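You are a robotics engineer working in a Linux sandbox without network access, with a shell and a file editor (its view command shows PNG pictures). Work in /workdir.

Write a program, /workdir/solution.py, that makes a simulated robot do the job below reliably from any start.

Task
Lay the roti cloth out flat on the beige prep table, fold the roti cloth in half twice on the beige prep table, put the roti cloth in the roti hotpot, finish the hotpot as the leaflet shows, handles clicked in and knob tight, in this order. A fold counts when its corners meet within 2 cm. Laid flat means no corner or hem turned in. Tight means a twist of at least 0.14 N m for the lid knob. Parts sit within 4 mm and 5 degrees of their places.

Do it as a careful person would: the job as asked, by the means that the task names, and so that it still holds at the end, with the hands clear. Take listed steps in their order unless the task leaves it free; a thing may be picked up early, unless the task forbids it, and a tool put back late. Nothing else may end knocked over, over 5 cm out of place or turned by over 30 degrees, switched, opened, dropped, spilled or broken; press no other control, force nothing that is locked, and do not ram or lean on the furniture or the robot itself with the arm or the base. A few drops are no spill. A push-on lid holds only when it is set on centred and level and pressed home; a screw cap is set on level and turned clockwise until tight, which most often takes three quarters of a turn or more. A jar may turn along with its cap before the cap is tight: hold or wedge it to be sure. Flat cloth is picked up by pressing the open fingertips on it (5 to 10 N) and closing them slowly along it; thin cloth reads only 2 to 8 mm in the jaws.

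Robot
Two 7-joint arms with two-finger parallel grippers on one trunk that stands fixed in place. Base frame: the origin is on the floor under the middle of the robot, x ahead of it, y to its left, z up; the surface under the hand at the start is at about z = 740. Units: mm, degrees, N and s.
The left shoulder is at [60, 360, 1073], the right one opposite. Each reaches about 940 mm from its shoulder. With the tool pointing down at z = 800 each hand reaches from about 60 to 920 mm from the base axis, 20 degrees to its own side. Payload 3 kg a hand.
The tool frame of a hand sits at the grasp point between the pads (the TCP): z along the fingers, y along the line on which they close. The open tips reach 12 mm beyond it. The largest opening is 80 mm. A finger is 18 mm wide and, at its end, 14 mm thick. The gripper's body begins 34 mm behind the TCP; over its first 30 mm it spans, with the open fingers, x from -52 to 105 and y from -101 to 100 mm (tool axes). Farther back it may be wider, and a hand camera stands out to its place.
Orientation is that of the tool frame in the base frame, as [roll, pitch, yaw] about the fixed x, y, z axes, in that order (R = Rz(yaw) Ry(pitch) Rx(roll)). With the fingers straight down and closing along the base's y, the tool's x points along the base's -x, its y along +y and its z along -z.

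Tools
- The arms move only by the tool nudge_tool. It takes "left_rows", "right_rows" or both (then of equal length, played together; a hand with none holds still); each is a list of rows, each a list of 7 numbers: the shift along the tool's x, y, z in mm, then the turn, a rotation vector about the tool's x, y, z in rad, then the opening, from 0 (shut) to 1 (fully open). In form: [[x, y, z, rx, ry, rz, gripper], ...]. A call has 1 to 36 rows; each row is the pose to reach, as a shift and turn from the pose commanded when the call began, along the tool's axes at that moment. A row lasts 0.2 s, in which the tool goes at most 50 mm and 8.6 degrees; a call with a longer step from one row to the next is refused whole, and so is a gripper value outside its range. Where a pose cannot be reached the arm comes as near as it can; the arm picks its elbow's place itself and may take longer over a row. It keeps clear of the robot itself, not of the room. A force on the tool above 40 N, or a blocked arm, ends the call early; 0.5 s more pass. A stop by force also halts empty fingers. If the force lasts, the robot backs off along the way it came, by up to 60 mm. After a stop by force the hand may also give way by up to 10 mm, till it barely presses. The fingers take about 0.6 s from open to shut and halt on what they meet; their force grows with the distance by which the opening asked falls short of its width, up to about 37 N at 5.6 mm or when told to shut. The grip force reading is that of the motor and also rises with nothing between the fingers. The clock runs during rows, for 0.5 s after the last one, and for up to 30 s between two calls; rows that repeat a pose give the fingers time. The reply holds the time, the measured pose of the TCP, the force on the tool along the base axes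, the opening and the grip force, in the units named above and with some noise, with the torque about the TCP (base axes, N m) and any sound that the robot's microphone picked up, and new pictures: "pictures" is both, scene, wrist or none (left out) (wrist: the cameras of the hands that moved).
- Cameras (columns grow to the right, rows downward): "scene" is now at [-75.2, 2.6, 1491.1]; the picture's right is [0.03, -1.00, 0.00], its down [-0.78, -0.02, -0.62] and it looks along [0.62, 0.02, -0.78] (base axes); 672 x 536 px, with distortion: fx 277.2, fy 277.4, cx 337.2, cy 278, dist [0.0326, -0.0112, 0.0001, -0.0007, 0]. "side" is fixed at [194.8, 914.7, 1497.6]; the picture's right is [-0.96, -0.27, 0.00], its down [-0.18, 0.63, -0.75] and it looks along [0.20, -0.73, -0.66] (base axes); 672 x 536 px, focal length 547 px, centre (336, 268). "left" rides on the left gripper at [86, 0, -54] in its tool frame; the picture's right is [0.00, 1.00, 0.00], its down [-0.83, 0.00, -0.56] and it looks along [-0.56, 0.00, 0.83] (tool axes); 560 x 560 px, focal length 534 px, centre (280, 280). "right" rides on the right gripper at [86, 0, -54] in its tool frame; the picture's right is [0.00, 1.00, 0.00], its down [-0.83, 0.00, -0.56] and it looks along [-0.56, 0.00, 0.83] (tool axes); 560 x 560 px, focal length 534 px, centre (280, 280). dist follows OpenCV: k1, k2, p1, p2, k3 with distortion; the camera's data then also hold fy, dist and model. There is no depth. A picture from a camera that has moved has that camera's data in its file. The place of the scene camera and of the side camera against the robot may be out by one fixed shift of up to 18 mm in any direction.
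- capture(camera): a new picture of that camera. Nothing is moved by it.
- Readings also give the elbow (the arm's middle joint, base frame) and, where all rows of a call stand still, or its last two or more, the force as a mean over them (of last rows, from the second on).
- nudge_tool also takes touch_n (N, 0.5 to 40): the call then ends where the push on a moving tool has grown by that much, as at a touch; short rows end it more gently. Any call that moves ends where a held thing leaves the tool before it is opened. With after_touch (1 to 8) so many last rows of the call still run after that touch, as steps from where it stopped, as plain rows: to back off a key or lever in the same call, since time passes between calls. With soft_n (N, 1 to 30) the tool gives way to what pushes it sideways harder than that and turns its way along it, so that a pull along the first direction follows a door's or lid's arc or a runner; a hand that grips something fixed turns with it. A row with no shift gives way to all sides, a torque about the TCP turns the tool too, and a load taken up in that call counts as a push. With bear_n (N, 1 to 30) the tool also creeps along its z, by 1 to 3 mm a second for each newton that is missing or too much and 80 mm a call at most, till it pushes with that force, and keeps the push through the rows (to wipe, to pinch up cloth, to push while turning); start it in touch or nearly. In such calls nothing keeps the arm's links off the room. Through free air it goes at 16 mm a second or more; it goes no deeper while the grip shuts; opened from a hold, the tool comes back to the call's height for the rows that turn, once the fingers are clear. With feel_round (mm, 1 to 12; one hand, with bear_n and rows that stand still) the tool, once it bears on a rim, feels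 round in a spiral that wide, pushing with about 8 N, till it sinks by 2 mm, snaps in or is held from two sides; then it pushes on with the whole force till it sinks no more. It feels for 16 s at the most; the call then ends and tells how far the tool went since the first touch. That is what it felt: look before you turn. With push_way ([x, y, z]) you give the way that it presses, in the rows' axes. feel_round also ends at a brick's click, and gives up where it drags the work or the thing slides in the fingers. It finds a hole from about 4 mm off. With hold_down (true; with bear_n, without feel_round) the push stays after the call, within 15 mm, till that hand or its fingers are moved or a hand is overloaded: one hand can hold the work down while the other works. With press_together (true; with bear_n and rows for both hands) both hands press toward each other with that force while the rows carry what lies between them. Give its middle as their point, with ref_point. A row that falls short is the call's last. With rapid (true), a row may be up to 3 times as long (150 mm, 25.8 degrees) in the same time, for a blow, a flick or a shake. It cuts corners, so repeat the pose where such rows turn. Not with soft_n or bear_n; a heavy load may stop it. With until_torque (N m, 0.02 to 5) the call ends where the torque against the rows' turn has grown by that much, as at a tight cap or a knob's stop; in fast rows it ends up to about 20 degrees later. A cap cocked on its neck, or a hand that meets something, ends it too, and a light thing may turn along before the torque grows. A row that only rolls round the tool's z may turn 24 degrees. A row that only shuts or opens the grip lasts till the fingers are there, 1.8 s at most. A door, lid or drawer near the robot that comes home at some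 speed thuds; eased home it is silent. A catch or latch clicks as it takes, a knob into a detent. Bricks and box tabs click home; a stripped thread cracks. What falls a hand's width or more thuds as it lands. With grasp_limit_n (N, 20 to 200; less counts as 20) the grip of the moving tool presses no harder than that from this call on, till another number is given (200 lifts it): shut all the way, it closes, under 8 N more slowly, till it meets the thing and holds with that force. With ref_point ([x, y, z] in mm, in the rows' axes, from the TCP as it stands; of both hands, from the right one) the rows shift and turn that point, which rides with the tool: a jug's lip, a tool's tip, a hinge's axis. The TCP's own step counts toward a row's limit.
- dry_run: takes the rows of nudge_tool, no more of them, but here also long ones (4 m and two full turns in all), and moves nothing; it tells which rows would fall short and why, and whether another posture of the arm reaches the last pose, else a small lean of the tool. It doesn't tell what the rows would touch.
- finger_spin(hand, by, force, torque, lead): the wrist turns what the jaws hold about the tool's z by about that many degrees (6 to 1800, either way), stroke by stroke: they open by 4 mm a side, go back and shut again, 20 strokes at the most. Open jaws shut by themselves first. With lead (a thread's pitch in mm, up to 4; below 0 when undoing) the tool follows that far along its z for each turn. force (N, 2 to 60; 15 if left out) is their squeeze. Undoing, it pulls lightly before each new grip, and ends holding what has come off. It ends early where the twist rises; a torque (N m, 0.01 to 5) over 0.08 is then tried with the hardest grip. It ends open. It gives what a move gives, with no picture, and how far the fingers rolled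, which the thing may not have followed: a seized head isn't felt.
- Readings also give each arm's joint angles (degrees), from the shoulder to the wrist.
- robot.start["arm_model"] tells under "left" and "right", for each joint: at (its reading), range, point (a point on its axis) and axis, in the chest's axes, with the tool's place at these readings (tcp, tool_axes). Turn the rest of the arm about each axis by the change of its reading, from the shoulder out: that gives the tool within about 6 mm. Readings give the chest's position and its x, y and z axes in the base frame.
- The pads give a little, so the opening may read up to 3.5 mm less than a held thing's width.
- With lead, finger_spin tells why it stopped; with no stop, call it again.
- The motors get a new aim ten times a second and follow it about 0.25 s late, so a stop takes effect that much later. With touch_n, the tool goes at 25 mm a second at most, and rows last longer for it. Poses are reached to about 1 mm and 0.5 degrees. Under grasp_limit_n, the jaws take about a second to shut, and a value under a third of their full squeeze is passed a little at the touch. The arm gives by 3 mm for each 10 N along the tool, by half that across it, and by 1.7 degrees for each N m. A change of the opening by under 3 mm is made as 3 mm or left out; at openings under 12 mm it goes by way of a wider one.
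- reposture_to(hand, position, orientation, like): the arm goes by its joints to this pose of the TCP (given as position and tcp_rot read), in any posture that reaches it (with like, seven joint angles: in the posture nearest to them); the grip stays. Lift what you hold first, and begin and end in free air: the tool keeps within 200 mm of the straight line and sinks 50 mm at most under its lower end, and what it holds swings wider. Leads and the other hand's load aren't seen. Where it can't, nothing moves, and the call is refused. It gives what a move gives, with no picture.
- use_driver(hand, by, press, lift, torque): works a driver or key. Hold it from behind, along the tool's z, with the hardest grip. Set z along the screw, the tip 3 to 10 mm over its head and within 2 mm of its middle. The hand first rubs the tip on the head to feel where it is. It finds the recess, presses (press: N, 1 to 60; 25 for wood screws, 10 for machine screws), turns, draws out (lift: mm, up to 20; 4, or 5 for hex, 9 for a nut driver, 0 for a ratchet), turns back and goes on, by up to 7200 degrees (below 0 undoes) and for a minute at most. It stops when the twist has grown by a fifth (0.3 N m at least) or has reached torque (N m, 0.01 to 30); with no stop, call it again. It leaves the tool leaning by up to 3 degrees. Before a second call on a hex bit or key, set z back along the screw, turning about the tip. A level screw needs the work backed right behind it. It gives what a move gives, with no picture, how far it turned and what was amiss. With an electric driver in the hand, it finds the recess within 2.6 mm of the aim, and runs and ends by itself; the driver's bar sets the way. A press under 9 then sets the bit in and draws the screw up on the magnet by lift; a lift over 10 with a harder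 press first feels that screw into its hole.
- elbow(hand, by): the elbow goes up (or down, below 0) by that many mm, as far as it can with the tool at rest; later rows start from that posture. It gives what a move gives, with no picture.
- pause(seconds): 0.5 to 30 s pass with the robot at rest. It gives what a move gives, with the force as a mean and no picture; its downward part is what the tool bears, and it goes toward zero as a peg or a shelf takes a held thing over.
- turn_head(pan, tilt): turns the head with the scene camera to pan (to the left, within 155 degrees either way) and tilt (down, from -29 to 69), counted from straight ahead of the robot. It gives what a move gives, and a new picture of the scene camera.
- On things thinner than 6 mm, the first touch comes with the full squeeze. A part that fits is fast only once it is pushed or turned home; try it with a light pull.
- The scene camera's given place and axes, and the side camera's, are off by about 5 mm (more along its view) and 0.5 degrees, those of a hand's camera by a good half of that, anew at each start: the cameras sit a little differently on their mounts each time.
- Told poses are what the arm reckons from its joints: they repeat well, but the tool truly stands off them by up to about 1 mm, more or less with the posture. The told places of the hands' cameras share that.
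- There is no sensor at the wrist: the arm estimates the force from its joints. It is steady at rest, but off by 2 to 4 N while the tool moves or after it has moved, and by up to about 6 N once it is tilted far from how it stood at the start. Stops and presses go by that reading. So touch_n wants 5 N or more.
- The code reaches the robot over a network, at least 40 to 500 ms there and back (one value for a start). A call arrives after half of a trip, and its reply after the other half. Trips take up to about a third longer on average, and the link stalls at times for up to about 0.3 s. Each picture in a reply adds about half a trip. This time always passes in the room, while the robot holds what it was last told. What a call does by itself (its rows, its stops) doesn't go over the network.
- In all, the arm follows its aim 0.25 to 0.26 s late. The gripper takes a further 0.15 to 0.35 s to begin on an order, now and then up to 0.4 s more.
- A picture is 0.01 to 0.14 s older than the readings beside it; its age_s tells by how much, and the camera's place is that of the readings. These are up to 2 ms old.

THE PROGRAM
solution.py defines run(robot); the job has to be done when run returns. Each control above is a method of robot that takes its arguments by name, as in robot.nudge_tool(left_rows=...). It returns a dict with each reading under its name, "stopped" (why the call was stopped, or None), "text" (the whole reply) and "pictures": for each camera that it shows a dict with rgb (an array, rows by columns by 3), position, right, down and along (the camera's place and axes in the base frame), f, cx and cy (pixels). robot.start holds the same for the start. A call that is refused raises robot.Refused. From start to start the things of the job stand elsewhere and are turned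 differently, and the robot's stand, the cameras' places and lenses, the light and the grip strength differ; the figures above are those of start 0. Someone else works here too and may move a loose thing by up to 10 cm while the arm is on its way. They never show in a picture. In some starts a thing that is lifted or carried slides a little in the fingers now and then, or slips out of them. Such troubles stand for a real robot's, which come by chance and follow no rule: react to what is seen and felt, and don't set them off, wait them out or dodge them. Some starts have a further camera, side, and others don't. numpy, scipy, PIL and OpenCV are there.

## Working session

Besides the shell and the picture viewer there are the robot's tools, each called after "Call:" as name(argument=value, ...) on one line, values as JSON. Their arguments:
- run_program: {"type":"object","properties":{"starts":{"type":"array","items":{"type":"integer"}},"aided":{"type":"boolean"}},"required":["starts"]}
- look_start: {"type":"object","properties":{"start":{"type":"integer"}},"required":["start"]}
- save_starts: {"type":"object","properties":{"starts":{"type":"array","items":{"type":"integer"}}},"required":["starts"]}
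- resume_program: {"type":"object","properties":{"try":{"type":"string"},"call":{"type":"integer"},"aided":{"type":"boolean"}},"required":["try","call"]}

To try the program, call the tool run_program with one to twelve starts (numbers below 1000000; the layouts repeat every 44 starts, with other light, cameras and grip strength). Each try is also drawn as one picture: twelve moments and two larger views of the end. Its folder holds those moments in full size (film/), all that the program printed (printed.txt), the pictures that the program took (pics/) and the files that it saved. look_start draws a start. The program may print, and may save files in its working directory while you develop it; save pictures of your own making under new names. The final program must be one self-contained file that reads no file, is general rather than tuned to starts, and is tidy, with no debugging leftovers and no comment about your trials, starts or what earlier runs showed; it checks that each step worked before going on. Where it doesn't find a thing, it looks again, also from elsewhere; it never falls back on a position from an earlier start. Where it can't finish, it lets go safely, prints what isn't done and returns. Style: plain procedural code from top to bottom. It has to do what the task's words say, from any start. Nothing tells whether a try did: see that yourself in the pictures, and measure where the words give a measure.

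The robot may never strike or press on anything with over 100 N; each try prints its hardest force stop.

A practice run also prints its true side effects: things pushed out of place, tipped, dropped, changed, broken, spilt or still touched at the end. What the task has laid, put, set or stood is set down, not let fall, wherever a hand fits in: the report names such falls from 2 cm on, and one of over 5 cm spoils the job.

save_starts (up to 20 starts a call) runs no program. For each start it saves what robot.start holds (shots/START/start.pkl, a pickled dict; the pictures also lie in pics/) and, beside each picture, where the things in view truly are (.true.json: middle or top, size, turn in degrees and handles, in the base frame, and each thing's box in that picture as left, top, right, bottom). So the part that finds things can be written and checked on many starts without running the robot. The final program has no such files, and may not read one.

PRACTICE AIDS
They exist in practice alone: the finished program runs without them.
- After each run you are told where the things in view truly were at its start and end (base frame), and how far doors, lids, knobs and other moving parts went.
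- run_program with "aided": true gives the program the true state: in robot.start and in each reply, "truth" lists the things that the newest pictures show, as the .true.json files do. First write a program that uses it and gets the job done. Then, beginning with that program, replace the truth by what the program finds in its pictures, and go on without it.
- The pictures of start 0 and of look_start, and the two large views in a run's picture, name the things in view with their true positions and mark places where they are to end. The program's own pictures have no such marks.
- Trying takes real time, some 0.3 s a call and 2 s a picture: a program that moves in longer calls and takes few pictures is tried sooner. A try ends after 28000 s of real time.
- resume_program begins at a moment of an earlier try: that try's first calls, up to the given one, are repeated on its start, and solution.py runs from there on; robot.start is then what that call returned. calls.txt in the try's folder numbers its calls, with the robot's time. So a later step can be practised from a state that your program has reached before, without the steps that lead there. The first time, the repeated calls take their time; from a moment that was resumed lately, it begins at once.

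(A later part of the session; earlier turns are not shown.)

```bash
cd /workdir && cat src/head.py src/arm.py src/see.py
```

```text
"""Spread the roti cloth, fold it twice, lay it in the hotpot and finish the hotpot.

Lengths are in mm and angles in degrees, in the base frame. A pose is [x, y, z, yaw, tilt, roll]
of the TCP; with the three angles at 0 the fingers point down, close along y and have their camera at -x.
"""
import itertools

import cv2
import numpy as np
from scipy import ndimage, optimize
from scipy.spatial.distance import cdist
from scipy.spatial.transform import Rotation

HANDS = ("left", "right")
SHOULDER = {"left": np.array([60.0, 360.0, 1073.0]), "right": np.array([60.0, -360.0, 1073.0])}
SIDE_OF = {"left": 1, "right": -1}
FINGERS_DOWN = np.diag([-1.0, 1.0, -1.0])
TIP = 12.0
CAMERA_AT = np.array([86.0, 0.0, -54.0])
CAMERA_TILT = 34.2
LOOK_FROM = {"left": 470.0, "right": 360.0}
BODY = np.array([[x, y, -34] for x in (-22, 22) for y in range(-101, 102, 25)]
                + [[-52, y, -48] for y in (-40, 0, 40)]
                + [[x, y, -45] for x in (55, 80, 105) for y in (-22, 22)]
                + [[55 * np.cos(a), 55 * np.sin(a), z] for a in np.arange(8) * np.pi / 4 for z in (-110, -170, -230)])
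PLAN = 640

TABLE = 740.0
SIDE = 275.0
CHECK = SIDE / 16
SCOOP_LEAN, OVERHANG = 58.0, 22.0
SPREADING_MOVES = 20

POT_RADIUS, STEEL_RADIUS, POT_FLOOR, POT_RIM = 132.0, 127.4, 752.0, 810.0
SOCKET_RADIUS, SOCKET_TOP = 149.0, 790.0
HANDLE_HEIGHT, FITTED_HANDLE_TOP, KNOB_HEIGHT, SET_KNOB_TOP = 62.0, 844.0, 29.0, 862.5
STUD_TOP, SEATED_STUD_TOP = 776.0, 839.0
RING_RADIUS, RING_BELOW_STUD = 106.8, 20.0
GRIPS = {"handle": {"below top": 6, "gap": 36, "width": 11.5, "carried at": 885},
         "lid": {"below top": -3, "gap": 25, "width": 5.3, "carried at": 903},
         "knob": {"below top": 5.5, "gap": 54, "width": 35, "carried at": 890}}

now = {}
grip = {}
world = {"tint": {hand: np.zeros(3) for hand in HANDS}, "camera error": {hand: np.zeros(3) for hand in HANDS},
         "leaflet": np.zeros((0, 2)), "pot": {"centre": np.array([550.0, 0.0]), "sockets": 0.0},
         "level in pot": POT_FLOOR + 7, "socket top": SOCKET_TOP}


class GiveUp(Exception):
    pass


# ---------------------------------------------------------------- geometry

def unit(vector):
    return np.asarray(vector, float) / max(np.linalg.norm(vector), 1e-9)


def heading(vector):
    return float(np.degrees(np.arctan2(vector[1], vector[0])))


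def toward(angle):
    return np.array([np.cos(np.radians(angle)), np.sin(np.radians(angle))])


def turned(vector, angle):
    return vector[0] * toward(angle) + vector[1] * toward(angle + 90)


def wrap(angle, period=360.0):
    return (angle + period / 2) % period - period / 2


def axes(pose):
    return Rotation.from_euler("ZYX", pose[3:6], degrees=True).as_matrix() @ FINGERS_DOWN


def bearing(hand, place):
    return heading(np.asarray(place[:2]) - SHOULDER[hand][:2])


def middle_yaw(hand, place):
    """The yaw at which the wrist has as much room to turn one way as the other."""
    return bearing(hand, place) - 45 * SIDE_OF[hand]


def make_pose(hand, place, z, yaw, tilt=0.0, roll=0.0):
    middle = middle_yaw(hand, place)
    return np.array([place[0], place[1], z, middle + wrap(yaw - middle), tilt, roll])


def tip_pose(hand, place, height, yaw, tilt=0.0, roll=0.0):
    """The pose that has the fingertips at this place, so high above the table."""
    pose = make_pose(hand, place, TABLE + height + 7 * abs(np.sin(np.radians(tilt))), yaw, tilt, roll)
    pose[:3] -= TIP * axes(pose)[:, 2]
    return pose


def pose_of(hand):
    matrix = Rotation.from_euler("xyz", now[hand + "_tcp_rot"], degrees=True).as_matrix()
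    place = now[hand + "_position"]
    return make_pose(hand, place, place[2], *Rotation.from_matrix(matrix @ FINGERS_DOWN).as_euler("ZYX", degrees=True))


def shifted(pose, x=0.0, y=0.0, z=0.0, yaw=0.0):
    return pose + np.array([x, y, z, yaw, 0, 0])


def at_least(pose, z):
    return shifted(pose, z=max(z - pose[2], 0))


def stretch_of(hand, pose):
    """How far the wrist is from the shoulder."""
    fingers = axes(pose)[:, 2]
    wrist = pose[:3] - 207 * fingers - SHOULDER[hand]
    along = wrist @ fingers
    return np.hypot(np.linalg.norm(wrist - along * fingers) - 88, along)


def within_reach(hand, pose):
    return 255 < stretch_of(hand, pose) < 698 and abs(pose[3] - middle_yaw(hand, pose)) < 152


def leaning(hand, place, height, yaw):
    """A tip pose, leaned toward the shoulder or away from it as far as the reach calls for."""
    way = toward(bearing(hand, place) - yaw) * np.sign(500 - np.linalg.norm(place - SHOULDER[hand][:2]))
    for lean in range(0, 52, 2):
        pose = tip_pose(hand, place, height, yaw, lean * way[0], -lean * way[1])
        if 272 < stretch_of(hand, pose) < 696:
            break
    return pose


def body_of(pose):
    return pose[:3] + BODY @ axes(pose).T


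def has_room(hand, pose):
    """Whether the arm reaches the pose with its hand clear of the table, the pot and the leaflet."""
    fingers = pose[:3] + np.array([[0, y, TIP] for y in (-45, 0, 45)]) @ axes(pose).T
    body = body_of(pose)
    points = np.vstack([body, fingers])
    radial, lateral = np.abs(turned_all(points[:, :2] - world["pot"]["centre"], -world["pot"]["sockets"])).T
    in_pot = (np.hypot(radial, lateral) < POT_RADIUS + 14) & (points[:, 2] < POT_RIM + 8)
    in_socket = (radial < SOCKET_RADIUS + 26) & (lateral < 48) & (points[:, 2] < world["socket top"] + 8)
    past_foot = points[:, None, 0] - 0.55 * (points[:, None, 2] - TABLE) - world["leaflet"][:, 0]
    in_leaflet = (past_foot > -14) & (np.abs(points[:, None, 1] - world["leaflet"][:, 1]) < 25)
    return within_reach(hand, pose) and body[:, 2].min() > TABLE + 8 and not (in_pot.any() or in_socket.any() or in_leaflet.any())


def turned_all(points, angle):
    return points @ np.array([toward(angle), toward(angle + 90)])


def hands_apart(poses):
    return cdist(body_of(poses["left"]), body_of(poses["right"])).min() > 20


# ---------------------------------------------------------------- moving the arms

def gap_of(hand):
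    return now[hand + "_finger_gap"]


def play(robot, tracks, gaps=None, **options):
    """Play a pose a row for each hand, with a finger gap a row if given. Tells whether nothing stopped it."""
    count = len(next(iter(tracks.values())))
    base = {hand: pose_of(hand) for hand in tracks}
    for first in range(0, count, 36):
        rows = {}
        for hand, track in tracks.items():
            frame, rows[hand + "_rows"] = axes(base[hand]), []
            for index in range(first, min(first + 36, count)):
                grip[hand] = grip[hand] if gaps is None else gaps[index]
                shift = frame.T @ (track[index][:3] - base[hand][:3])
                turn = Rotation.from_matrix(frame.T @ axes(track[index])).as_rotvec()
                rows[hand + "_rows"].append([*map(float, shift), *map(float, turn), float(grip[hand]) / 80])
            base[hand] = track[index]
        now.update(robot.nudge_tool(**rows, **options))
        if now["stopped"]:
            return False
    return True


def move(robot, paths, step=45.0, hold=0, gap=None, **options):
    """Move the hands together through their waypoints. Tells whether they arrived."""
    paths = {hand: np.vstack([pose_of(hand), path]) for hand, path in paths.items()}
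    legs = np.max([np.maximum(np.linalg.norm(np.diff(path[:, :3], axis=0), axis=1) / step,
                              np.abs(np.diff(path[:, 3:], axis=0)).sum(axis=1) / 8.2) for path in paths.values()], axis=0)
    marks = np.concatenate([[0], np.cumsum(np.ceil(legs + 1e-6))])
    ticks = np.concatenate([np.arange(1, marks[-1]), [marks[-1] - 0.25] * int(legs[-1] > 1), [marks[-1]] * (1 + hold)])
    tracks = {hand: np.column_stack([np.interp(ticks, marks, column) for column in path.T]) for hand, path in paths.items()}
    free = play(robot, tracks, None if gap is None else [gap] * len(ticks), **options)
    misses = [pose_of(hand) - path[-1] for hand, path in paths.items()]
    return free and all(np.linalg.norm(miss[:3]) < 12 and np.abs(wrap(miss[3:])).max() < 5 for miss in misses)


def rise(robot, hands, by):
    return move(robot, {hand: [shifted(pose_of(hand), z=by)] for hand in hands})


def repose(robot, hand, pose):
    """Go to a pose by the joints, with the elbow over the line from the shoulder to the hand."""
    swing = -SIDE_OF[hand] * bearing(hand, pose)
    orientation = Rotation.from_matrix(axes(pose)).as_euler("xyz", degrees=True)
    try:
        now.update(robot.reposture_to(hand=hand, position=pose[:3].tolist(), orientation=orientation.tolist(),
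                                      like=[swing, 0, 0, 120, 0, 60, swing + SIDE_OF[hand] * float(pose[3])]))
    except robot.Refused:
        return False
    return True


def go_high(robot, hand, pose, gap=None):
    """Go up clear of the things and on to a pose high over the table, and end with the elbow up."""
    for _ in range(3):
        arrived = move(robot, {hand: [at_least(pose_of(hand), 890), pose]}, gap=gap)
        joints = now[hand + "_joint angles"]
        if arrived and abs(joints[2]) < 50 and abs(joints[4]) < 90:
            return True
        if pose_of(hand)[2] > 870 and repose(robot, hand, pose) or arrived:
            return True
    return False


def park(robot, hand):
    go_high(robot, hand, make_pose(hand, [400, 560 * SIDE_OF[hand]], 1020, -90 * SIDE_OF[hand]))


def descend(robot, poses, gap):
    """Bring the hands down on these poses from straight above."""
    above = {hand: [at_least(pose_of(hand), 800), at_least(pose, min(pose_of(hand)[2], 885)), shifted(pose, z=10)]
             for hand, pose in poses.items()}
    return move(robot, above, gap=gap) and move(robot, {hand: [pose] for hand, pose in poses.items()})


def set_gap(robot, hand, gap):
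    play(robot, {hand: [pose_of(hand)] * 2}, [gap] * 2)
    return gap_of(hand)


# ---------------------------------------------------------------- looking

def glance(robot, hand, aim):
    """A picture from where the hand is, with the camera's error of mounting and its colour cast taken out."""
    now.update(robot.capture(camera=hand))
    picture, error = now["pictures"][hand], world["camera error"][hand]
    view = {name: np.array(picture[name], float) for name in ("position", "right", "down", "along", "f", "cx", "cy")}
    view.update(aim=aim, yaw=pose_of(hand)[3], planes=colour_planes(picture["rgb"]))
    view["position"] -= [*turned(error, view["yaw"]), error[2]]
    view["planes"] -= world["tint"][hand]
    view["clear"] = np.ones(view["planes"].shape[:2], np.uint8)
    for finger in (-1, 1):
        column = int(view["cx"] + finger * (2.6 * gap_of(hand) + 35))
        cv2.rectangle(view["clear"], (column - 80, 412), (column + 80, 560), 0, -1)
    return view


def look(robot, hand, place, z, turn=None):
    """A picture straight down on a place at the level z."""
    if turn is None:
        turn = np.interp(np.linalg.norm(place - SHOULDER[hand][:2]), [350, 620], [85, 175])
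    pose = make_pose(hand, place, z + LOOK_FROM[hand], bearing(hand, place) - turn * SIDE_OF[hand], CAMERA_TILT)
    pose[:3] -= axes(pose) @ CAMERA_AT
    go_high(robot, hand, pose, gap=80 if grip[hand] else 0)
    return glance(robot, hand, place)


def measure_tint(robot, hand, place):
    world["tint"][hand] += table_tint(look(robot, hand, np.asarray(place, float), TABLE + 30)["planes"])


def locate(robot, hand, name, finder, likely, z, within=12.0):
    """Find a thing and look straight down on it. The search begins at the likely place and spreads over the table."""
    grid = [np.array([x, y]) for x in (400.0, 620.0) for y in SIDE_OF[hand] * np.arange(-100.0, 750, 200)]
    for place in [np.asarray(likely, float)] + sorted(grid, key=lambda spot: np.linalg.norm(spot - likely)):
        for _ in range(4):
            found = finder(look(robot, hand, place, z))
            if found is None:
                break
            if np.linalg.norm(found["centre"] - place) < (within if found.get("whole", True) else 20):
                return found
            place = found["centre"]
        else:
            return found
    raise GiveUp(f"the {name} is not to be seen")


def calibrate(robot, hand, finder, place, z):
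    """Find how far the camera sits off sideways, from one thing seen with the hand turned both ways."""
    for turns in ((-70, 100), (-20, 150)):
        views = [look(robot, hand, place, z, turn) for turn in turns]
        seen = [finder(view) for view in views]
        if all(seen):
            frames = [np.column_stack([toward(view["yaw"]), toward(view["yaw"] + 90)]) for view in views]
            error = np.linalg.solve(frames[0] - frames[1], seen[0]["centre"] - seen[1]["centre"])
            if np.linalg.norm(error) < 15:
                world["camera error"][hand][:2] += error
                return seen[0]["centre"] - frames[0] @ error
    raise GiveUp(f"the {hand} camera can't be checked")


def locate_pot(robot, hand):
    """Find the pot anew; the size of its rim in the picture corrects the camera's height."""
    world["pot"] = locate(robot, hand, "hotpot", find_pot, world["pot"]["centre"], POT_RIM, within=25)
    world["camera error"][hand][2] += LOOK_FROM[hand] * (1 - STEEL_RADIUS / world["pot"]["radius"])
    return world["pot"]


# ---------------------------------------------------------------- pictures

def colour_planes(rgb):
    """Log green over red, log blue over green and log brightness."""
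    logs = np.log(cv2.GaussianBlur(rgb.astype(np.float32), (0, 0), 0.9) + 4)
    return np.dstack([logs[..., 1] - logs[..., 0], logs[..., 2] - logs[..., 1], logs.mean(axis=2)])


def table_tint(planes):
    """The commonest colour of the brighter half of a picture."""
    bright = planes[planes[..., 2] > np.median(planes[..., 2])]
    counts = np.histogram2d(bright[:, 0], bright[:, 1], bins=120, range=[[-0.3, 0.3]] * 2)[0]
    peak = np.unravel_index(cv2.GaussianBlur(counts, (0, 0), 2).argmax(), counts.shape)
    return np.array([peak[0] * 0.005 - 0.2975, peak[1] * 0.005 - 0.2975, 0.0])


def plan_of(view, z):
    """The picture laid onto the level z, one pixel a millimetre, columns along x and rows along y."""
    origin = view["position"][:2] + view["along"][:2] * (z - view["position"][2]) / view["along"][2] - PLAN / 2
    x, y = np.meshgrid(origin[0] + np.arange(PLAN), origin[1] + np.arange(PLAN))
    rays = np.dstack([x, y, np.full_like(x, z)]) - view["position"]
    column = (view["cx"] - 0.5 + view["f"] * (rays @ view["right"]) / (rays @ view["along"])).astype(np.float32)
    row = (view["cy"] - 0.5 + view["f"] * (rays @ view["down"]) / (rays @ view["along"])).astype(np.float32)
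    green, blue, light = cv2.split(cv2.remap(view["planes"], column, row, cv2.INTER_LINEAR))
    seen = cv2.remap(view["clear"], column, row, cv2.INTER_NEAREST) > 0
    return {"origin": origin, "x": x, "y": y, "green": green, "blue": blue, "light": light, "seen": seen}


def sample(image, plan, points):
    at = np.asarray(points) - plan["origin"]
    return ndimage.map_coordinates(np.asarray(image, np.float32), [at[..., 1], at[..., 0]], order=1)
< truncated lines 344-363 >
...iff(points, axis=0), axis=1))])
    steps = np.arange(0, lengths[-1], 1.0)
    even = np.column_stack([np.interp(steps, lengths, column) for column in points.T])
    return ndimage.gaussian_filter1d(even[::-1], 1.5, axis=0, mode="wrap")


def bare_table(plan):
    return plan["seen"] & (np.abs(plan["green"] + plan["blue"]) < 0.045) & (np.abs(plan["green"]) < 0.04)


def redness(plan, full=0.3):
    return (plan["seen"] * (plan["blue"] > -0.1) * np.clip(-plan["green"] / full, 0, 1)).astype(np.float32)


# ---------------------------------------------------------------- finding the things

def find_table_corner(view):
    """Where the table's front edge meets its left edge."""
    plan = plan_of(view, TABLE)
    table = ndimage.binary_fill_holes(largest(grown(grown(bare_table(plan), -3), 3)))
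    corner, light, seen = [], np.exp(plan["light"]), grown(plan["seen"], -12)
    for axis, way in ((0, lambda image: image), (1, lambda image: image.T[:, ::-1])):
        first = way(table).argmax(axis=1)
        lines = np.flatnonzero(way(table).any(axis=1) & way(seen)[np.arange(PLAN), first])
        if len(lines) < 60:
            return None
        edge = int(np.median(first[lines]))
        lines = lines[np.abs(first[lines] - edge) < 5]
        if len(lines) < 50:
            return None
        rises = np.diff(np.median(way(light)[lines, edge - 7:edge + 8], axis=0)).clip(0) ** 2
        edge += rises @ (np.arange(14) - 6.5) / rises.sum()
        corner.append(plan["origin"][axis] + (PLAN - 1 - edge if axis else edge))
    return {"centre": np.array(corner)}


def ring_kernel(inner, outer):
    radius = np.hypot(*np.mgrid[-150:151, -150:151])
    ring = ((radius >= inner) & (radius <= outer)).astype(np.float32)
    return ring / ring.sum()


def fit_circle(plan, image, centre, radii):
    """The circle along the steepest rise of the image outward, and the share of rays that agree with it."""
    ways = np.array([toward(angle) for angle in range(0, 360, 3)])
    steps = np.arange(radii[0], radii[1], 0.25)
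    rays = centre + steps[None, :, None] * ways[:, None]
    rises = ndimage.gaussian_filter1d(sample(image, plan, rays), 3, axis=1, order=1)
    good = (sample(plan["seen"], plan, rays).min(axis=1) > 0.99) & (rises.max(axis=1) > 0.3 * np.median(rises.max(axis=1)))
    points = rays[np.arange(len(ways)), rises.argmax(axis=1)][good]
    if len(points) < 30:
        return centre, 0.0, 0.0
    fit = optimize.least_squares(lambda c: np.linalg.norm(points - c[:2], axis=1) - c[2],
                                 [*centre, np.median(np.linalg.norm(points - centre, axis=1))], loss="cauchy", f_scale=0.6)
    return fit.x[:2], fit.x[2], (np.abs(fit.fun) < 1.5).sum() / len(ways)


def best_match(plan, image, kernel):
    _, score, _, at = cv2.minMaxLoc(cv2.filter2D(image, -1, kernel, borderType=cv2.BORDER_CONSTANT))
    return score, plan["origin"] + at


def find_pot(view):
    """The middle of the open pot's rim and the heading of its sockets."""
    plan = plan_of(view, POT_RIM)
    score, centre = best_match(plan, redness(plan), ring_kernel(127, 132) - ring_kernel(105, 122))
    centre, radius, share = fit_circle(plan, -plan["green"], centre, (117, 134))
    if score < 0.2 or share < 0.25 or abs(radius - STEEL_RADIUS) > 5:
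        return None
    plan = plan_of(view, SOCKET_TOP)
    angles = np.arange(0, 180, 0.25)
    block = np.array([[side * r, t] for side in (-1, 1) for r in (152, 156, 158.5) for t in range(-32, 33, 2)])
    beside = np.array([[side * r, t] for side in (-1, 1) for r in (152, 156, 158.5) for t in (-40, -38, -36, 36, 38, 40)])
    red = cv2.GaussianBlur(redness(plan, 0.4), (0, 0), 1.0)
    inside, outside = (sample(red, plan, centre + np.array([turned_all(part, a) for a in angles])).mean(axis=1)
                       for part in (block, beside))
    return {"centre": centre, "sockets": angles[(inside - 0.5 * outside).argmax()], "radius": radius}


def find_lid(view):
    """The middle of the lid's cream ring and, from the ring's size in the picture, the top of the lid's stud."""
    for level in np.linspace(STUD_TOP, SEATED_STUD_TOP, 4) - RING_BELOW_STUD:
        plan = plan_of(view, level)
        score, centre = best_match(plan, redness(plan), ring_kernel(20, 128))
        centre, radius, share = fit_circle(plan, plan["green"], centre, (96, 119))
        if score > 0.4 and share > 0.35 and abs(radius - RING_RADIUS) < 4:
            camera, scale = view["position"], RING_RADIUS / radius
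            return {"centre": camera[:2] + scale * (centre - camera[:2]), "top": camera[2] + scale * (level - camera[2]) + RING_BELOW_STUD}
    return None


def wood(plan):
    return plan["seen"] & (plan["green"] < -0.08) & (plan["blue"] < -0.17)


def find_tray(view):
    plan = plan_of(view, TABLE + 8)
    tray = largest(grown(grown(wood(plan), -2), 4))
    return {"centre": plan["origin"] + cv2.minAreaRect(cv2.findNonZero(tray.astype(np.uint8)))[0]} if tray.sum() > 4000 else None


def cream_patches(view, height):
    """Boxes round the cream patches above each of many levels of brightness, taken as tops of parts of this height."""
    plan = plan_of(view, TABLE + height)
    cream = plan["seen"] & (np.hypot(plan["green"], plan["blue"] + 0.025) < 0.07)
    in_tray = cv2.blur(wood(plan).astype(np.float32), (61, 61)) > 0.3
    camera, patches = view["position"], []
    for level in np.arange(plan["light"].max() - 2, plan["light"].max(), 0.03):
        mask = grown(grown(cream & (plan["light"] > level), -1), 1).astype(np.uint8)
        for contour in cv2.findContours(mask, cv2.RETR_LIST, cv2.CHAIN_APPROX_SIMPLE)[0]:
            area, (at, size, angle) = -cv2.contourArea(contour, True), cv2.minAreaRect(contour)
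            if 400 < area < 1500:
                centre = plan["origin"] + at
                in_pot = np.linalg.norm(centre - world["pot"]["centre"]) < POT_RADIUS
                top = height + (world["level in pot"] if in_pot else TABLE + 5 * in_tray[int(at[1]), int(at[0])])
                scale = (camera[2] - top) / (camera[2] - TABLE - height)
                patches.append({"centre": camera[:2] + scale * (centre - camera[:2]), "top": top, "fill": area / np.prod(size),
                                "length": scale * max(size), "width": scale * min(size), "heading": angle + 90 * (size[0] < size[1])})
    return patches


def nearest_part(view, patches):
    """Of the patches that keep their shape over several levels of brightness, the one nearest to the view's aim."""
    for patch in sorted(patches, key=lambda patch: np.linalg.norm(patch["centre"] - view["aim"])):
        same = [other for other in patches if np.linalg.norm(other["centre"] - patch["centre"]) < 6]
        if len(same) > 2:
            return {"centre": np.mean([other["centre"] for other in same], axis=0), "top": patch["top"],
                    "heading": patch["heading"] + np.mean([wrap(other["heading"] - patch["heading"], 180) for other in same])}
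    return None


def find_handle(view):
    """A handle that stands upright and is not yet in a socket."""
    sockets = world["pot"]["centre"] + SOCKET_RADIUS * np.outer([1, -1], toward(world["pot"]["sockets"]))
    return nearest_part(view, [patch for patch in cream_patches(view, HANDLE_HEIGHT)
                               if 61 < patch["length"] < 72 and patch["width"] < 17 and patch["fill"] > 0.8
                               and cdist([patch["centre"]], sockets).min() > 20])


def find_knob(view):
    knob = nearest_part(view, [patch for patch in cream_patches(view, KNOB_HEIGHT)
                               if 25 < patch["width"] and patch["length"] < min(38, patch["width"] + 5) and 0.7 < patch["fill"] < 0.86])
    if knob is not None:
        plan = plan_of(view, knob["top"])
        centre, _, share = fit_circle(plan, -plan["light"], knob["centre"], (12, 22))
        knob["centre"] = centre if share > 0.6 else knob["centre"]
    return knob


def leaflet_foot(view):
    """Points along the near edge of what stands behind the cloth and the pot."""
    plan = plan_of(view, TABLE)
    cloth = cloth_mask(plan)[0]
    from_pot = np.hypot(plan["x"] - world["pot"]["centre"][0], plan["y"] - world["pot"]["centre"][1])
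    other = plan["seen"] & ~bare_table(plan) & (from_pot > 205)
    if cloth is not None:
        other &= ~grown(cloth, 4)
    other = grown(grown(other & (plan["x"] > world["pot"]["centre"][0] + POT_RADIUS), -4), 4)
    lines = np.flatnonzero(other.any(axis=1))[::8]
    return plan["origin"] + np.column_stack([other.argmax(axis=1)[lines], lines])


def cloth_mask(plan):
    shade = cv2.GaussianBlur(plan["green"] - plan["blue"], (0, 0), 1.0)
    cool = cv2.GaussianBlur(plan["green"] + plan["blue"], (0, 0), 1.2)
    dark = grown(grown(plan["seen"] & (plan["green"] > 0.3) & (shade > 0.4), -1), 1)
    dark &= largest(grown(dark, 25))
    if dark.sum() < 400:
        return None, None
    bright = plan["seen"] & (plan["light"] - np.median(plan["light"][dark]) > 0.3)
    tinted = (shade > 0.045) & (plan["green"] > 0.05) & (cool > 0.06) & (bright | (plan["seen"] & (shade > 0.2)))
    tinted = dark | (grown(grown(tinted, -2), 2) & grown(dark, 34))
    on_table = ((plan["x"] > world["front"]) & (plan["y"] < world["left edge"])
                & (np.hypot(plan["x"] - world["pot"]["centre"][0], plan["y"] - world["pot"]["centre"][1]) > POT_RADIUS + 10))
    white = (cool > 0.043) & (shade > -0.07) & bright & on_table & grown(tinted, 19)
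    mask = ndimage.binary_fill_holes(largest(grown(grown(tinted | white, 1), -4)))
    return grown(mask, 3), tinted


def corner_at(plan, mask, levels, outline, index):
    """A bend of the outline, with a fit that tells how well its shape and checks match a corner of the cloth."""
    hems, anchors, bows = [], [], []
    for sign in (1, -1):
        points = outline[(index + sign * np.arange(6, 32)) % len(outline)]
        hems.append(unit(points[-6:].mean(axis=0) - points[:6].mean(axis=0)))
        anchors.append(points.mean(axis=0))
        bows.append(np.std(points @ turned(hems[-1], 90)))
    best = {"fit": 0.0, "tip": outline[index], "out": heading(-hems[0] - hems[1]), "kind": None}
    if not 50 < wrap(heading(hems[1]) - heading(hems[0])) < 120:
        return best
    tip = anchors[0] + hems[0] * np.linalg.solve(np.column_stack([hems[0], -hems[1]]), anchors[1] - anchors[0])[0]
    blunt = np.linalg.norm(outline - tip, axis=1).min()
    flaws = 0.04 * max(blunt - 3.5, 0) + 0.15 * max(max(bows) - 0.7, 0)
    cells = np.array([k + part for k in range(3) for part in (0.22, 0.5, 0.78)])
    u, v = np.meshgrid(cells, cells, indexing="ij")
    for short_u, short_v in itertools.product((1.03, 0.95, 0.87), repeat=2):
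        points = tip + CHECK * (short_u * u[..., None] * hems[0] + short_v * v[..., None] * hems[1])
        seen, inside = sample(levels, plan, points), sample(mask, plan, points)
        for odd_u, odd_v in itertools.product((0, 1), repeat=2):
            wanted = (u.astype(int) + odd_u) % 2 + (v.astype(int) + odd_v) % 2
            agree = inside * (np.abs(seen - wanted) < 0.5)
            fit = 0.7 * agree[:6, :6].mean() + 0.3 * agree.mean() - flaws
            if fit > best["fit"]:
                best.update(fit=fit, tip=tip, kind=(odd_u, odd_v), blunt=blunt)
    return best


def find_cloth(view, z=TABLE + 2):
    """The cloth's outline and its bends. A bend's kind tells which of its two hems begin in a green stripe."""
    plan = plan_of(view, z)
    mask, tinted = cloth_mask(plan)
    if mask is None:
        return None
    outline = outline_of(mask, plan)
    ahead, behind = np.roll(outline, -18, axis=0) - outline, outline - np.roll(outline, 18, axis=0)
    bend = wrap(np.degrees(np.arctan2(ahead[:, 1], ahead[:, 0]) - np.arctan2(behind[:, 1], behind[:, 0])))
    bend = ndimage.gaussian_filter1d(bend, 2, mode="wrap")
    peaks = np.flatnonzero((bend > 40) & (bend == ndimage.maximum_filter1d(bend, 41, mode="wrap")))
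    levels = np.interp(plan["green"] - plan["blue"], [-0.025, 0.08, 0.2, 0.55], [0, 1, 1.2, 2])
    return {"plan": plan, "mask": mask, "tinted": tinted, "levels": levels, "outline": outline, "area": mask.sum() / SIDE ** 2,
            "centre": np.array([plan["x"][mask].mean(), plan["y"][mask].mean()]),
            "whole": not (grown(mask, 4) & ~plan["seen"]).any(),
            "bends": [corner_at(plan, mask, levels, outline, index) for index in peaks]}


def box_of(cloth):
    """The smallest rectangle round the green of a folded cloth; its heading is that of the longer side."""
    (x, y), size, angle = cv2.minAreaRect(cv2.findNonZero((cloth["tinted"] & cloth["mask"]).astype(np.uint8)))
    return {"centre": cloth["plan"]["origin"] + (x, y), "length": max(size), "width": min(size),
            "heading": 90 + wrap(angle + 90 * (size[0] < size[1]) - 90, 180)}


def lies_true(cloth, box, columns):
    """Whether the cloth is folded to so many columns of eight checks, with its top layer even from edge to edge."""
    u, v = np.meshgrid(np.arange(columns), np.arange(8))
    cells, fits = CHECK * np.dstack([u - u.mean(), v - v.mean()]), []
    for shift in itertools.product(range(-8, 9, 2), repeat=2):
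        seen = sample(cloth["levels"], cloth["plan"], box["centre"] + turned_all(cells + shift, box["heading"]))
        fits += [((np.abs(seen - (u + odd_u) % 2 - (v + odd_v) % 2) > 0.5).sum(), np.abs(shift).max())
                 for odd_u, odd_v in itertools.product((0, 1), repeat=2)]
    wrong, off_middle = min(fits)
    return wrong < 5 and off_middle < 5 and abs(box["length"] - columns * CHECK) < 12 and abs(box["width"] - 8 * CHECK) < 11


def evenness(cloth):
    """How truly the checks around each point keep their size and their right angle: about 1 where the cloth is smooth."""
    plan, mask = cloth["plan"], cloth["mask"]

    def around(image):
        return cv2.GaussianBlur((image * mask)[::4, ::4].astype(np.float32), (0, 0), 4.5)

    waves = []
    for angle in range(0, 180, 10):
        phase = np.pi / CHECK * (plan["x"] * toward(angle)[0] + plan["y"] * toward(angle)[1])
        waves.append(np.hypot(*(around((cloth["levels"] - 1) * part(phase)) for part in (np.cos, np.sin))))
    even = np.pi * np.minimum(waves[:9], waves[9:]).max(axis=0) / np.maximum(around(mask), 0.6)
    return cv2.resize(even, (PLAN, PLAN)) * mask


def best_square(cloth):
    """The middle and the heading of the full-sized square that runs along the most of the cloth's outline."""
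    squares = []
    for angle in np.arange(0, 90, 1.5):
        points = turned_all(cloth["outline"], -angle)
        low, high = np.percentile(points, [2, 98], axis=0)
        for middle in itertools.product(*zip(low + SIDE / 2 - 1, high - SIDE / 2 + 1)):
            off = np.abs(points - middle).max(axis=1) - SIDE / 2
            squares.append((np.exp(-(off / 4) ** 2).sum(), turned(middle, angle), angle))
    return max(squares, key=lambda square: square[0])[1:]
```

```bash
cd /workdir && cat src/cloth.py
```

```text
# ---------------------------------------------------------------- handling cloth

def view_cloth(robot, z=TABLE + 2):
    cloth = locate(robot, "left", "roti cloth", lambda view: find_cloth(view, z), world["cloth"], TABLE, within=90)
    world["cloth"] = cloth["centre"]
    return cloth


def pinch_pose(hand, place, yaw, tilts=(0, 6, -6, 12, -12, 18, 24, 30)):
    """The least tilted pose in which the hand has room to pinch at a place, if there is one."""
    poses = (tip_pose(hand, place, 3, yaw, tilt) for tilt in tilts)
    return next((pose for pose in poses if has_room(hand, pose)), None)


def corner_pose(hand, tip, out, turn, inset=40):
    return pinch_pose(hand, tip - inset * toward(out), out + turn)


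def holds_cloth(hand):
    return gap_of(hand) > 0.8


def pinch(robot, poses, gap=46):
    """Press the open fingertips on the cloth and close them slowly along it. Tells whether all hands hold it."""
    for opening in (gap, gap + 10, gap + 20):
        if not descend(robot, poses, opening):
            return False
        gaps = np.concatenate([[opening] * 3, np.arange(opening - 5.5, 0, -5.5), [0] * 4])
        # Rows that only shut the grip would each wait for the fingers, so the hand stirs a little.
        stirs = 0.3 * (-1.0) ** np.arange(len(gaps)) * (np.diff(gaps, prepend=opening) < 0)
        play(robot, {hand: [shifted(pose_of(hand), *stir * toward(pose[3])) for stir in stirs]
                     for hand, pose in poses.items()}, gaps, bear_n=8)
        poses = {hand: pose for hand, pose in poses.items() if not holds_cloth(hand)}
        if not poses:
            return True
        rise(robot, poses, 20)
    return False


def smooth_out(robot, ways):
    """Let pinched corners go, stroking each outward so that it lies flat."""
    gaps = np.concatenate([[0, 0], np.linspace(12, 44, 8), [44]])
    runs = np.concatenate([[0, 0], np.linspace(3, 22, 8), [22]])
    play(robot, {hand: [shifted(pose_of(hand), *run * toward(way)) for run in runs] for hand, way in ways.items()},
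         gaps, bear_n=5)
    rise(robot, ways, 60)


def let_cloth_go(robot, hands):
    """Lower the hands to the table, open them and take them away."""
    for hand in hands:
        if holds_cloth(hand) and grip[hand] == 0:
            move(robot, {hand: [shifted(pose_of(hand), z=min(TABLE + 35 - pose_of(hand)[2], 0))]}, step=25)
    move(robot, {hand: [pose_of(hand)] for hand in hands}, hold=2, gap=50)
    rise(robot, hands, 60)
    park(robot, "right")


def over_cloth(robot):
    """Whether the cloth is still where the left hand has come down."""
    place = pose_of("left")[:2]
    plan = plan_of(glance(robot, "left", place), TABLE + 5)
    near = plan["seen"] & (np.hypot(plan["x"] - place[0], plan["y"] - place[1]) < 45)
    return np.mean(plan["green"][near] > 0.05) > 0.3


def slide(robot, stations, gap):
    """Press the left hand's open fingertips on the cloth and take them through these poses. Tells whether it went so."""
    if not descend(robot, {"left": stations[0]}, gap) or not over_cloth(robot):
        rise(robot, ["left"], 50)
        return False
    stations = [shifted(pose, z=pose_of("left")[2] - stations[0][2]) for pose in stations]
    track = stations[:1] * 6
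    for start, end in zip(stations, stations[1:]):
        count = int(max(np.linalg.norm(end[:2] - start[:2]) / 20, abs(end[3] - start[3]) / 7.5)) + 1
        track += list(np.linspace(start, end, count + 1)[1:])
    free = play(robot, {"left": track + track[-1:]}, bear_n=8)
    rise(robot, ["left"], 50)
    return free


def shove(robot, at, to, turn=0.0, yaws=(-90, 90, 0, 180, -45, 45, -135, 135), gap=80):
    """Slide the cloth over the table as it lies."""
    for yaw in yaws:
        start = tip_pose("left", at, 5, yaw)
        stations = [start, shifted(start, *(to - at), yaw=turn)]
        if all(has_room("left", pose) for pose in stations):
            world["cloth"] = to + turned(world["cloth"] - at, turn)
            return slide(robot, stations, gap)
    return False


def both_hands(x, y, span, height, yaw):
    return {"right": leaning("right", [x, y], height, yaw), "left": leaning("left", [x, y + span], height, -yaw)}


def carry_with_both(robot, stations, **options):
    arrived = move(robot, {hand: [station[hand] for station in stations] for hand in HANDS}, **options)
    return arrived and all(holds_cloth(hand) for hand in HANDS)


# ---------------------------------------------------------------- spreading the cloth

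def follows(first, second):
    """Whether the checks allow that one hem joins these corners, with the cloth to the left of it."""
    return first["kind"][1] == second["kind"][0] and first["kind"][0] != second["kind"][1]


def flat_corners(cloth):
    """The corners counterclockwise from the near right one, if the cloth lies flat with nothing turned in."""
    corners = [bend for bend in cloth["bends"] if bend["fit"] > 0.7]
    if len(corners) != 4 or not all(map(follows, corners, corners[1:] + corners[:1])):
        return None
    tips = np.array([corner["tip"] for corner in corners])
    if np.linalg.norm(tips - np.roll(tips, 1, axis=0), axis=1).min() < SIDE - 11 or cloth["area"] < 0.94:
        return None
    return np.roll(tips, -tips.sum(axis=1).argmin(), axis=0)


def drag_out(robot, cloth, tried, chance):
    """Pull a corner, or else what sticks out most, away from the heap and over the free part of the table."""
    middle = open_place()
    places = [np.maximum(middle + 160 * toward(angle), [world["front"] + 75, 0]) for angle in range(0, 360, 30)]
    rim = [{"fit": 0.0, "tip": tip, "out": heading(tip - cloth["centre"])} for tip in cloth["outline"][::90]]
    choices = []
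    for bend, place in itertools.product(cloth["bends"] + rim, places):
        pull, sticks_out = place - bend["tip"], bend["tip"] - cloth["centre"]
        merit = (2 * bend["fit"] + np.linalg.norm(sticks_out) / 300 + unit(pull) @ unit(sticks_out)
                 + min(np.linalg.norm(pull), 200) / 200 + 0.6 * unit(place - middle) @ unit(pull)
                 - 0.7 * sum(np.linalg.norm(bend["tip"] - spot) < 60 for spot in tried[-3:]) + chance.normal(0, 0.05 * len(tried)))
        choices.append((merit, bend, place))
    for _, bend, place in sorted(choices, key=lambda choice: -choice[0]):
        starts = (corner_pose("left", bend["tip"], bend["out"], turn, inset)
                  for inset in (40, 60) for turn in (180, 0, 150, -150, 30, -30))
        start = next((pose for pose in starts if pose is not None), None)
        if start is None:
            continue
        way, wrist = heading(place - start[:2]), middle_yaw("left", place)
        end = leaning("left", place, 7, np.clip(start[3] + wrap(way - bend["out"]), wrist - 145, wrist + 145))
        if not has_room("left", end):
            continue
        tried.append(bend["tip"])
        if not pinch(robot, {"left": start}, gap=50):
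            return let_cloth_go(robot, ["left"])
        move(robot, {"left": [shifted(pose_of("left"), z=14), shifted((start + end) / 2, z=14), end]}, step=20)
        smooth_out(robot, {"left": bend["out"] + end[3] - start[3]})
        world["cloth"], tried[-1] = place - 100 * toward(way), place + 45 * toward(way)
        return
    raise GiveUp("no part of the cloth can be taken")


def open_place():
    """Where the spread cloth has room to turn."""
    return np.array([max(world["front"] + 200, 455), world["left edge"] - 205])


def rough_side(cloth, even):
    """The middle of the cloth's smooth part, and the heading from there to where most is creased or missing."""
    plan, mask = cloth["plan"], cloth["mask"]
    points = np.dstack([plan["x"], plan["y"]])
    rough = grown(mask, -15) & (even < 0.75)
    middle = points[np.unravel_index(cv2.GaussianBlur(even, (0, 0), 15).argmax(), even.shape)]
    if cloth["area"] > 0.6:
        middle, angle = best_square(cloth)
        rough |= ~mask & (np.abs(turned_all(points - middle, -angle)).max(axis=2) < SIDE / 2 - 2)
    offsets, ways = points[rough] - middle, np.arange(0, 360, 10)
    cosines = np.cos(np.radians(ways)[:, None] - np.arctan2(offsets[:, 1], offsets[:, 0]))
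    return middle, ways[(cosines.clip(0) ** 3 @ np.linalg.norm(offsets, axis=1)).argmax()]


def choose_stroke(cloth, even, strokes, idle):
    """Where to press the cloth and which way to draw it out, after so many strokes of which the last few were idle."""
    middle, way = rough_side(cloth, even)
    points = np.column_stack([cloth["plan"]["x"][cloth["mask"]], cloth["plan"]["y"][cloth["mask"]]])
    spreads, ways = np.linalg.eigh(np.cov(points.T))
    pleated = spreads[0] < 0.8 * spreads[1]
    if strokes == 0 and cloth["area"] < 0.6 or not pleated and idle < 2:
        return middle - 30 * (cloth["area"] > 0.6) * toward(way), way
    across = heading(ways[:, 0])
    way = -90 + 50 * (idle // 2) if idle else way
    way = way + wrap(across - way, 180) if pleated and idle < 4 else way
    depths = points @ toward(way)
    return points[depths < depths.min() + 70].mean(axis=0), way


def pressing_places(cloth, even, near, yaws):
    """Places, finger gaps and yaws, the best first, at which both fingertips stand on smooth cloth."""
    plan, depth = cloth["plan"], cv2.distanceTransform(cloth["mask"].astype(np.uint8), cv2.DIST_L2, 5)
    places, choices = plan["origin"] + 8 * np.argwhere(depth[::8, ::8] > 20)[:, ::-1], []
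    for gap, yaw in itertools.product((80, 52, 28), yaws):
        tips = [places + side * (gap / 2 + 7) * toward(yaw + 90) for side in (-1, 1)]
        smooth, inside = (np.minimum(*(sample(image, plan, tip) for tip in tips)) for image in (even, depth))
        merits = np.minimum(smooth, 0.85) + gap / 400 - np.linalg.norm(places - near, axis=1) / 220
        choices += [(merit, place, gap, yaw) for merit, place in zip(merits[inside > 15], places[inside > 15])]
    return [choice[1:] for choice in sorted(choices, key=lambda choice: -choice[0])]


def iron(robot, cloth, strokes, idle):
    """Slide the creased side of the cloth over the table's left edge, so that it falls open, and draw it back."""
    even, centre, place = evenness(cloth), cloth["centre"], open_place()
    near, way = choose_stroke(cloth, even, strokes, idle)
    turn = wrap(90 - way)
    for (pin, gap, _), yaw in itertools.product(pressing_places(cloth, even, near, [way]), (-90, 90)):
        start = tip_pose("left", pin, 5, yaw - turn)
        stations = [start] + [shifted(start, *(place + turned(pin - centre, angle) - pin), yaw=angle)
                              for angle in np.linspace(0, turn, int(abs(turn) / 14) + 2)]
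        length = SIDE * 2 ** 0.5 - ((pin - cloth["outline"]) @ toward(way)).max()
        stations += [shifted(stations[-1], y=y - stations[-1][1]) for y in world["left edge"] - np.array([27] * 4 + [length + 25])]
        if all(has_room("left", pose) for pose in stations):
            world["cloth"] = stations[-1][:2] + [0, length - 195]
            return slide(robot, stations, gap)
    return False


def fetch_heap(robot, cloth):
    """Draw the heap by its smoothest part to where it has room."""
    even, place = evenness(cloth), open_place()
    return any(shove(robot, pin, place + 50 * unit(place - cloth["centre"]), yaws=(yaw, yaw - 180), gap=gap)
               for pin, gap, yaw in pressing_places(cloth, even, rough_side(cloth, even)[0], range(0, 180, 30)))


def spread(robot):
    """Work on the cloth until it lies flat on the table, and give its corners."""
    strokes, idle, area = 0, 0, 0.0
    for _ in range(SPREADING_MOVES):
        cloth = view_cloth(robot)
        corners = flat_corners(cloth)
        if corners is not None:
            return corners
        if cloth["area"] < 0.6 and np.linalg.norm(open_place() - cloth["centre"]) > 140 and fetch_heap(robot, cloth):
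            continue
        idle = 0 if cloth["area"] > area + 0.15 * (1 - area) else idle + 1
        iron(robot, cloth, strokes, idle)
        strokes, area = strokes + 1, cloth["area"]
    raise GiveUp("the cloth won't lie flat")


# ---------------------------------------------------------------- folding the cloth

def view_folded(robot, z, columns=8):
    cloth = view_cloth(robot, z)
    box = box_of(cloth)
    return {**box, "true": lies_true(cloth, box, columns)}


def fold_line_grips(corners):
    right, left = corners[:2].mean(axis=0), corners[2:].mean(axis=0)
    along = heading(left - right)
    grips = {"right": pinch_pose("right", right + 20 * toward(along), along, (0, -5, -10)),
             "left": pinch_pose("left", left - 20 * toward(along), along + 180, (0,))}
    return None if any(pose is None for pose in grips.values()) else grips


def square_up(robot, corners):
    """Slide the flat cloth as little as lets both hands take it by its middle line."""
    centre, turn = corners.mean(axis=0), wrap(90 - heading(corners[2:].sum(axis=0) - corners[:2].sum(axis=0)))
    places = [np.array([world["front"] + x, world["pot"]["centre"][1] + y]) for x in range(145, 260, 12) for y in range(340, 450, 10)]
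    for to in sorted(places, key=lambda place: np.linalg.norm(place - centre)):
        moved = to + turned_all(corners - centre, turn)
        if all(fold_line_grips(moved + margin) for margin in ((5, 5), (0, -8))):
            lead = 60 * unit(to - centre)
            return shove(robot, centre + lead, to + turned(lead, turn), turn)
    return False


def fold_once(robot):
    """Lift the flat cloth by its middle line, so that its halves hang together, and lay it down as a strip."""
    for _ in range(3):
        corners = spread(robot)
        grips = fold_line_grips(corners)
        if grips or not square_up(robot, corners):
            break
    if not grips:
        return False
    span = np.linalg.norm(grips["left"][:2] - grips["right"][:2]) + 1
    x, y = max(world["front"] + 45, 400), world["pot"]["centre"][1] + 262
    hang = [both_hands(x + run, y, span, height, 90) for run, height in ((100, 150), (180, 165))]
    lay = [both_hands(x + run, y, span, height, 90) for run, height in ((180, 125), (130, 100), (40, 25), (0, 10), (0, 8))]
    laid = (pinch(robot, grips, gap=50)
            and carry_with_both(robot, [{hand: shifted(pose_of(hand), z=30) for hand in HANDS}] + hang, step=25, hold=4)
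            and carry_with_both(robot, lay, step=20))
    let_cloth_go(robot, HANDS)
    world["cloth"] = np.array([x + 50, y + span / 2])
    return laid and view_folded(robot, TABLE + 5, columns=16)["true"]


def edge_pose(x, y, height, lean=SCOOP_LEAN):
    """The left hand's fingertips at this place, with the hand leaned out over the table's left edge."""
    return tip_pose("left", [x, y], height, 0, 0, -lean)


def push_over_edge(robot, length):
    """Slide the folded cloth until it lies square with one end over the table's left edge. Gives its right end's middle."""
    wanted = world["left edge"] + OVERHANG - length
    for _ in range(4):
        box = view_folded(robot, TABLE + 5)
        skew = wrap(box["heading"] - 90, 90)
        reach = box["length"] if abs(wrap(box["heading"] - 90, 180)) < 45 else box["width"]
        end = box["centre"] - reach / 2 * toward(90 + skew)
        if abs(end[1] - wanted) < 5 and abs(skew) < 3:
            return end, skew
        x = np.clip(end[0], world["front"] + 85, 540)
        shove(robot, end + (length - 62) * toward(90 + skew), np.array([x, wanted + length - 62]), -skew, yaws=(-90, 90))
    return None, 0


def scoop(robot, x):
    """Close the left hand round what hangs over the table's left edge, one finger from below. Gives the thickness held."""
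    def lower_tip_at(out, height, gap):
        across = toward(SCOOP_LEAN) * gap / 2
        return edge_pose(x, world["left edge"] + out - across[0], height + across[1])

    approach = [edge_pose(x, world["left edge"] + 30, 90, 20), lower_tip_at(55, -36, 80), lower_tip_at(5, -36, 80)]
    closing = [(5, -26, 80), (5, -16, 72), (5, -8, 60), (4, -3, 48), (4, 0, 36), (3, 1, 24), (3, 2, 12)] + [(3, 3, 0)] * 4
    if move(robot, {"left": approach}, gap=80):
        play(robot, {"left": [lower_tip_at(*row) for row in closing]}, [row[2] for row in closing])
    return gap_of("left")


def back_off_edge(robot):
    move(robot, {"left": [pose_of("left")]}, hold=2, gap=30)
    move(robot, {"left": [shifted(pose_of("left"), y=60), shifted(pose_of("left"), y=60, z=100)]}, step=20)


def fold_again(robot):
    """Take the strip's left end at the table's edge and lay it over onto the right end."""
    for _ in range(3):
        end, skew = push_over_edge(robot, SIDE)
        if end is None:
            return False
        off_middle = (SIDE / 4 - 48) * toward(skew)
        start = end + off_middle + SIDE * toward(90 + skew)
        if 1.2 < scoop(robot, start[0]) < 8:
            break
        back_off_edge(robot)
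    else:
        return False
    crease = end[1] + SIDE / 2
    radius = world["left edge"] + 3 - crease
    arc = [edge_pose(np.interp(angle, [0, 180], [start[0], end[0] + off_middle[0]]), crease + radius * toward(angle)[0] + angle / 16,
                     0.8 * radius * toward(angle)[1] + angle / 15, np.interp(angle, [30, 130], [SCOOP_LEAN, -23]))
           for angle in range(15, 181, 15)]
    move(robot, {"left": arc[:-2]}, step=25)
    move(robot, {"left": arc[-2:]}, step=10)
    move(robot, {"left": [pose_of("left")]}, hold=3, gap=20)
    move(robot, {"left": [shifted(pose_of("left"), y=-35, z=8), shifted(pose_of("left"), y=-50, z=60)]}, step=15)
    world["cloth"] = end + [0, SIDE / 4]
    return view_folded(robot, TABLE + 7)["true"]


def fold_cloth(robot):
    for _ in range(3):
        if fold_once(robot) and fold_again(robot):
            return
    raise GiveUp("the folds don't come out true")


def stow_cloth(robot):
    """Take the folded cloth by its open edges at the table's edge and lay it on the floor of the pot."""
    packet = view_folded(robot, TABLE + 7)
    turn = 180 - wrap(packet["heading"] - 90, 90)
    if not shove(robot, packet["centre"], packet["centre"], turn, yaws=(-135, -90, -170)):
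        raise GiveUp("the folded cloth can't be turned")
    pot = locate_pot(robot, "left")
    for _ in range(3):
        end, skew = push_over_edge(robot, SIDE / 2 - 4)
        if end is not None and 2.6 < scoop(robot, end[0] - SIDE / 4 + 55 - SIDE / 2 * toward(skew)[1]) < 10:
            break
        back_off_edge(robot)
    else:
        raise GiveUp("the folded cloth can't be taken")
    x, edge = pose_of("left")[0], world["left edge"]
    move(robot, {"left": [edge_pose(x, edge - 10, 50), edge_pose(x, edge - 60, 130, 20), edge_pose(x, edge - 120, 200, 0)]}, step=20, hold=2)
    for _ in range(3):
        stations = [leaning("left", pot["centre"] + [55 - SIDE / 4, y], height, 0)
                    for y, height in ((-80, 215), (-80, 130), (-52, 108), (2, 60), (27, 30))]
        move(robot, {"left": stations[:1]}, step=30, hold=3)
        seen = find_pot(glance(robot, "left", pot["centre"]))
        if seen is not None and np.linalg.norm(seen["centre"] - pot["centre"]) < 10:
            break
        pot = locate_pot(robot, "left")
    move(robot, {"left": stations[1:]}, step=15, hold=2)
    move(robot, {"left": [pose_of("left")]}, hold=3, gap=20)
    move(robot, {"left": [shifted(pose_of("left"), y=42), shifted(pose_of("left"), y=42, z=90)]}, step=12)
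    world["cloth"] = pot["centre"]
    packet = view_folded(robot, POT_FLOOR + 7)
    park(robot, "left")
    if np.linalg.norm(packet["centre"] - pot["centre"]) > 45 or not packet["true"]:
        raise GiveUp("the cloth doesn't lie folded in the hotpot")
```

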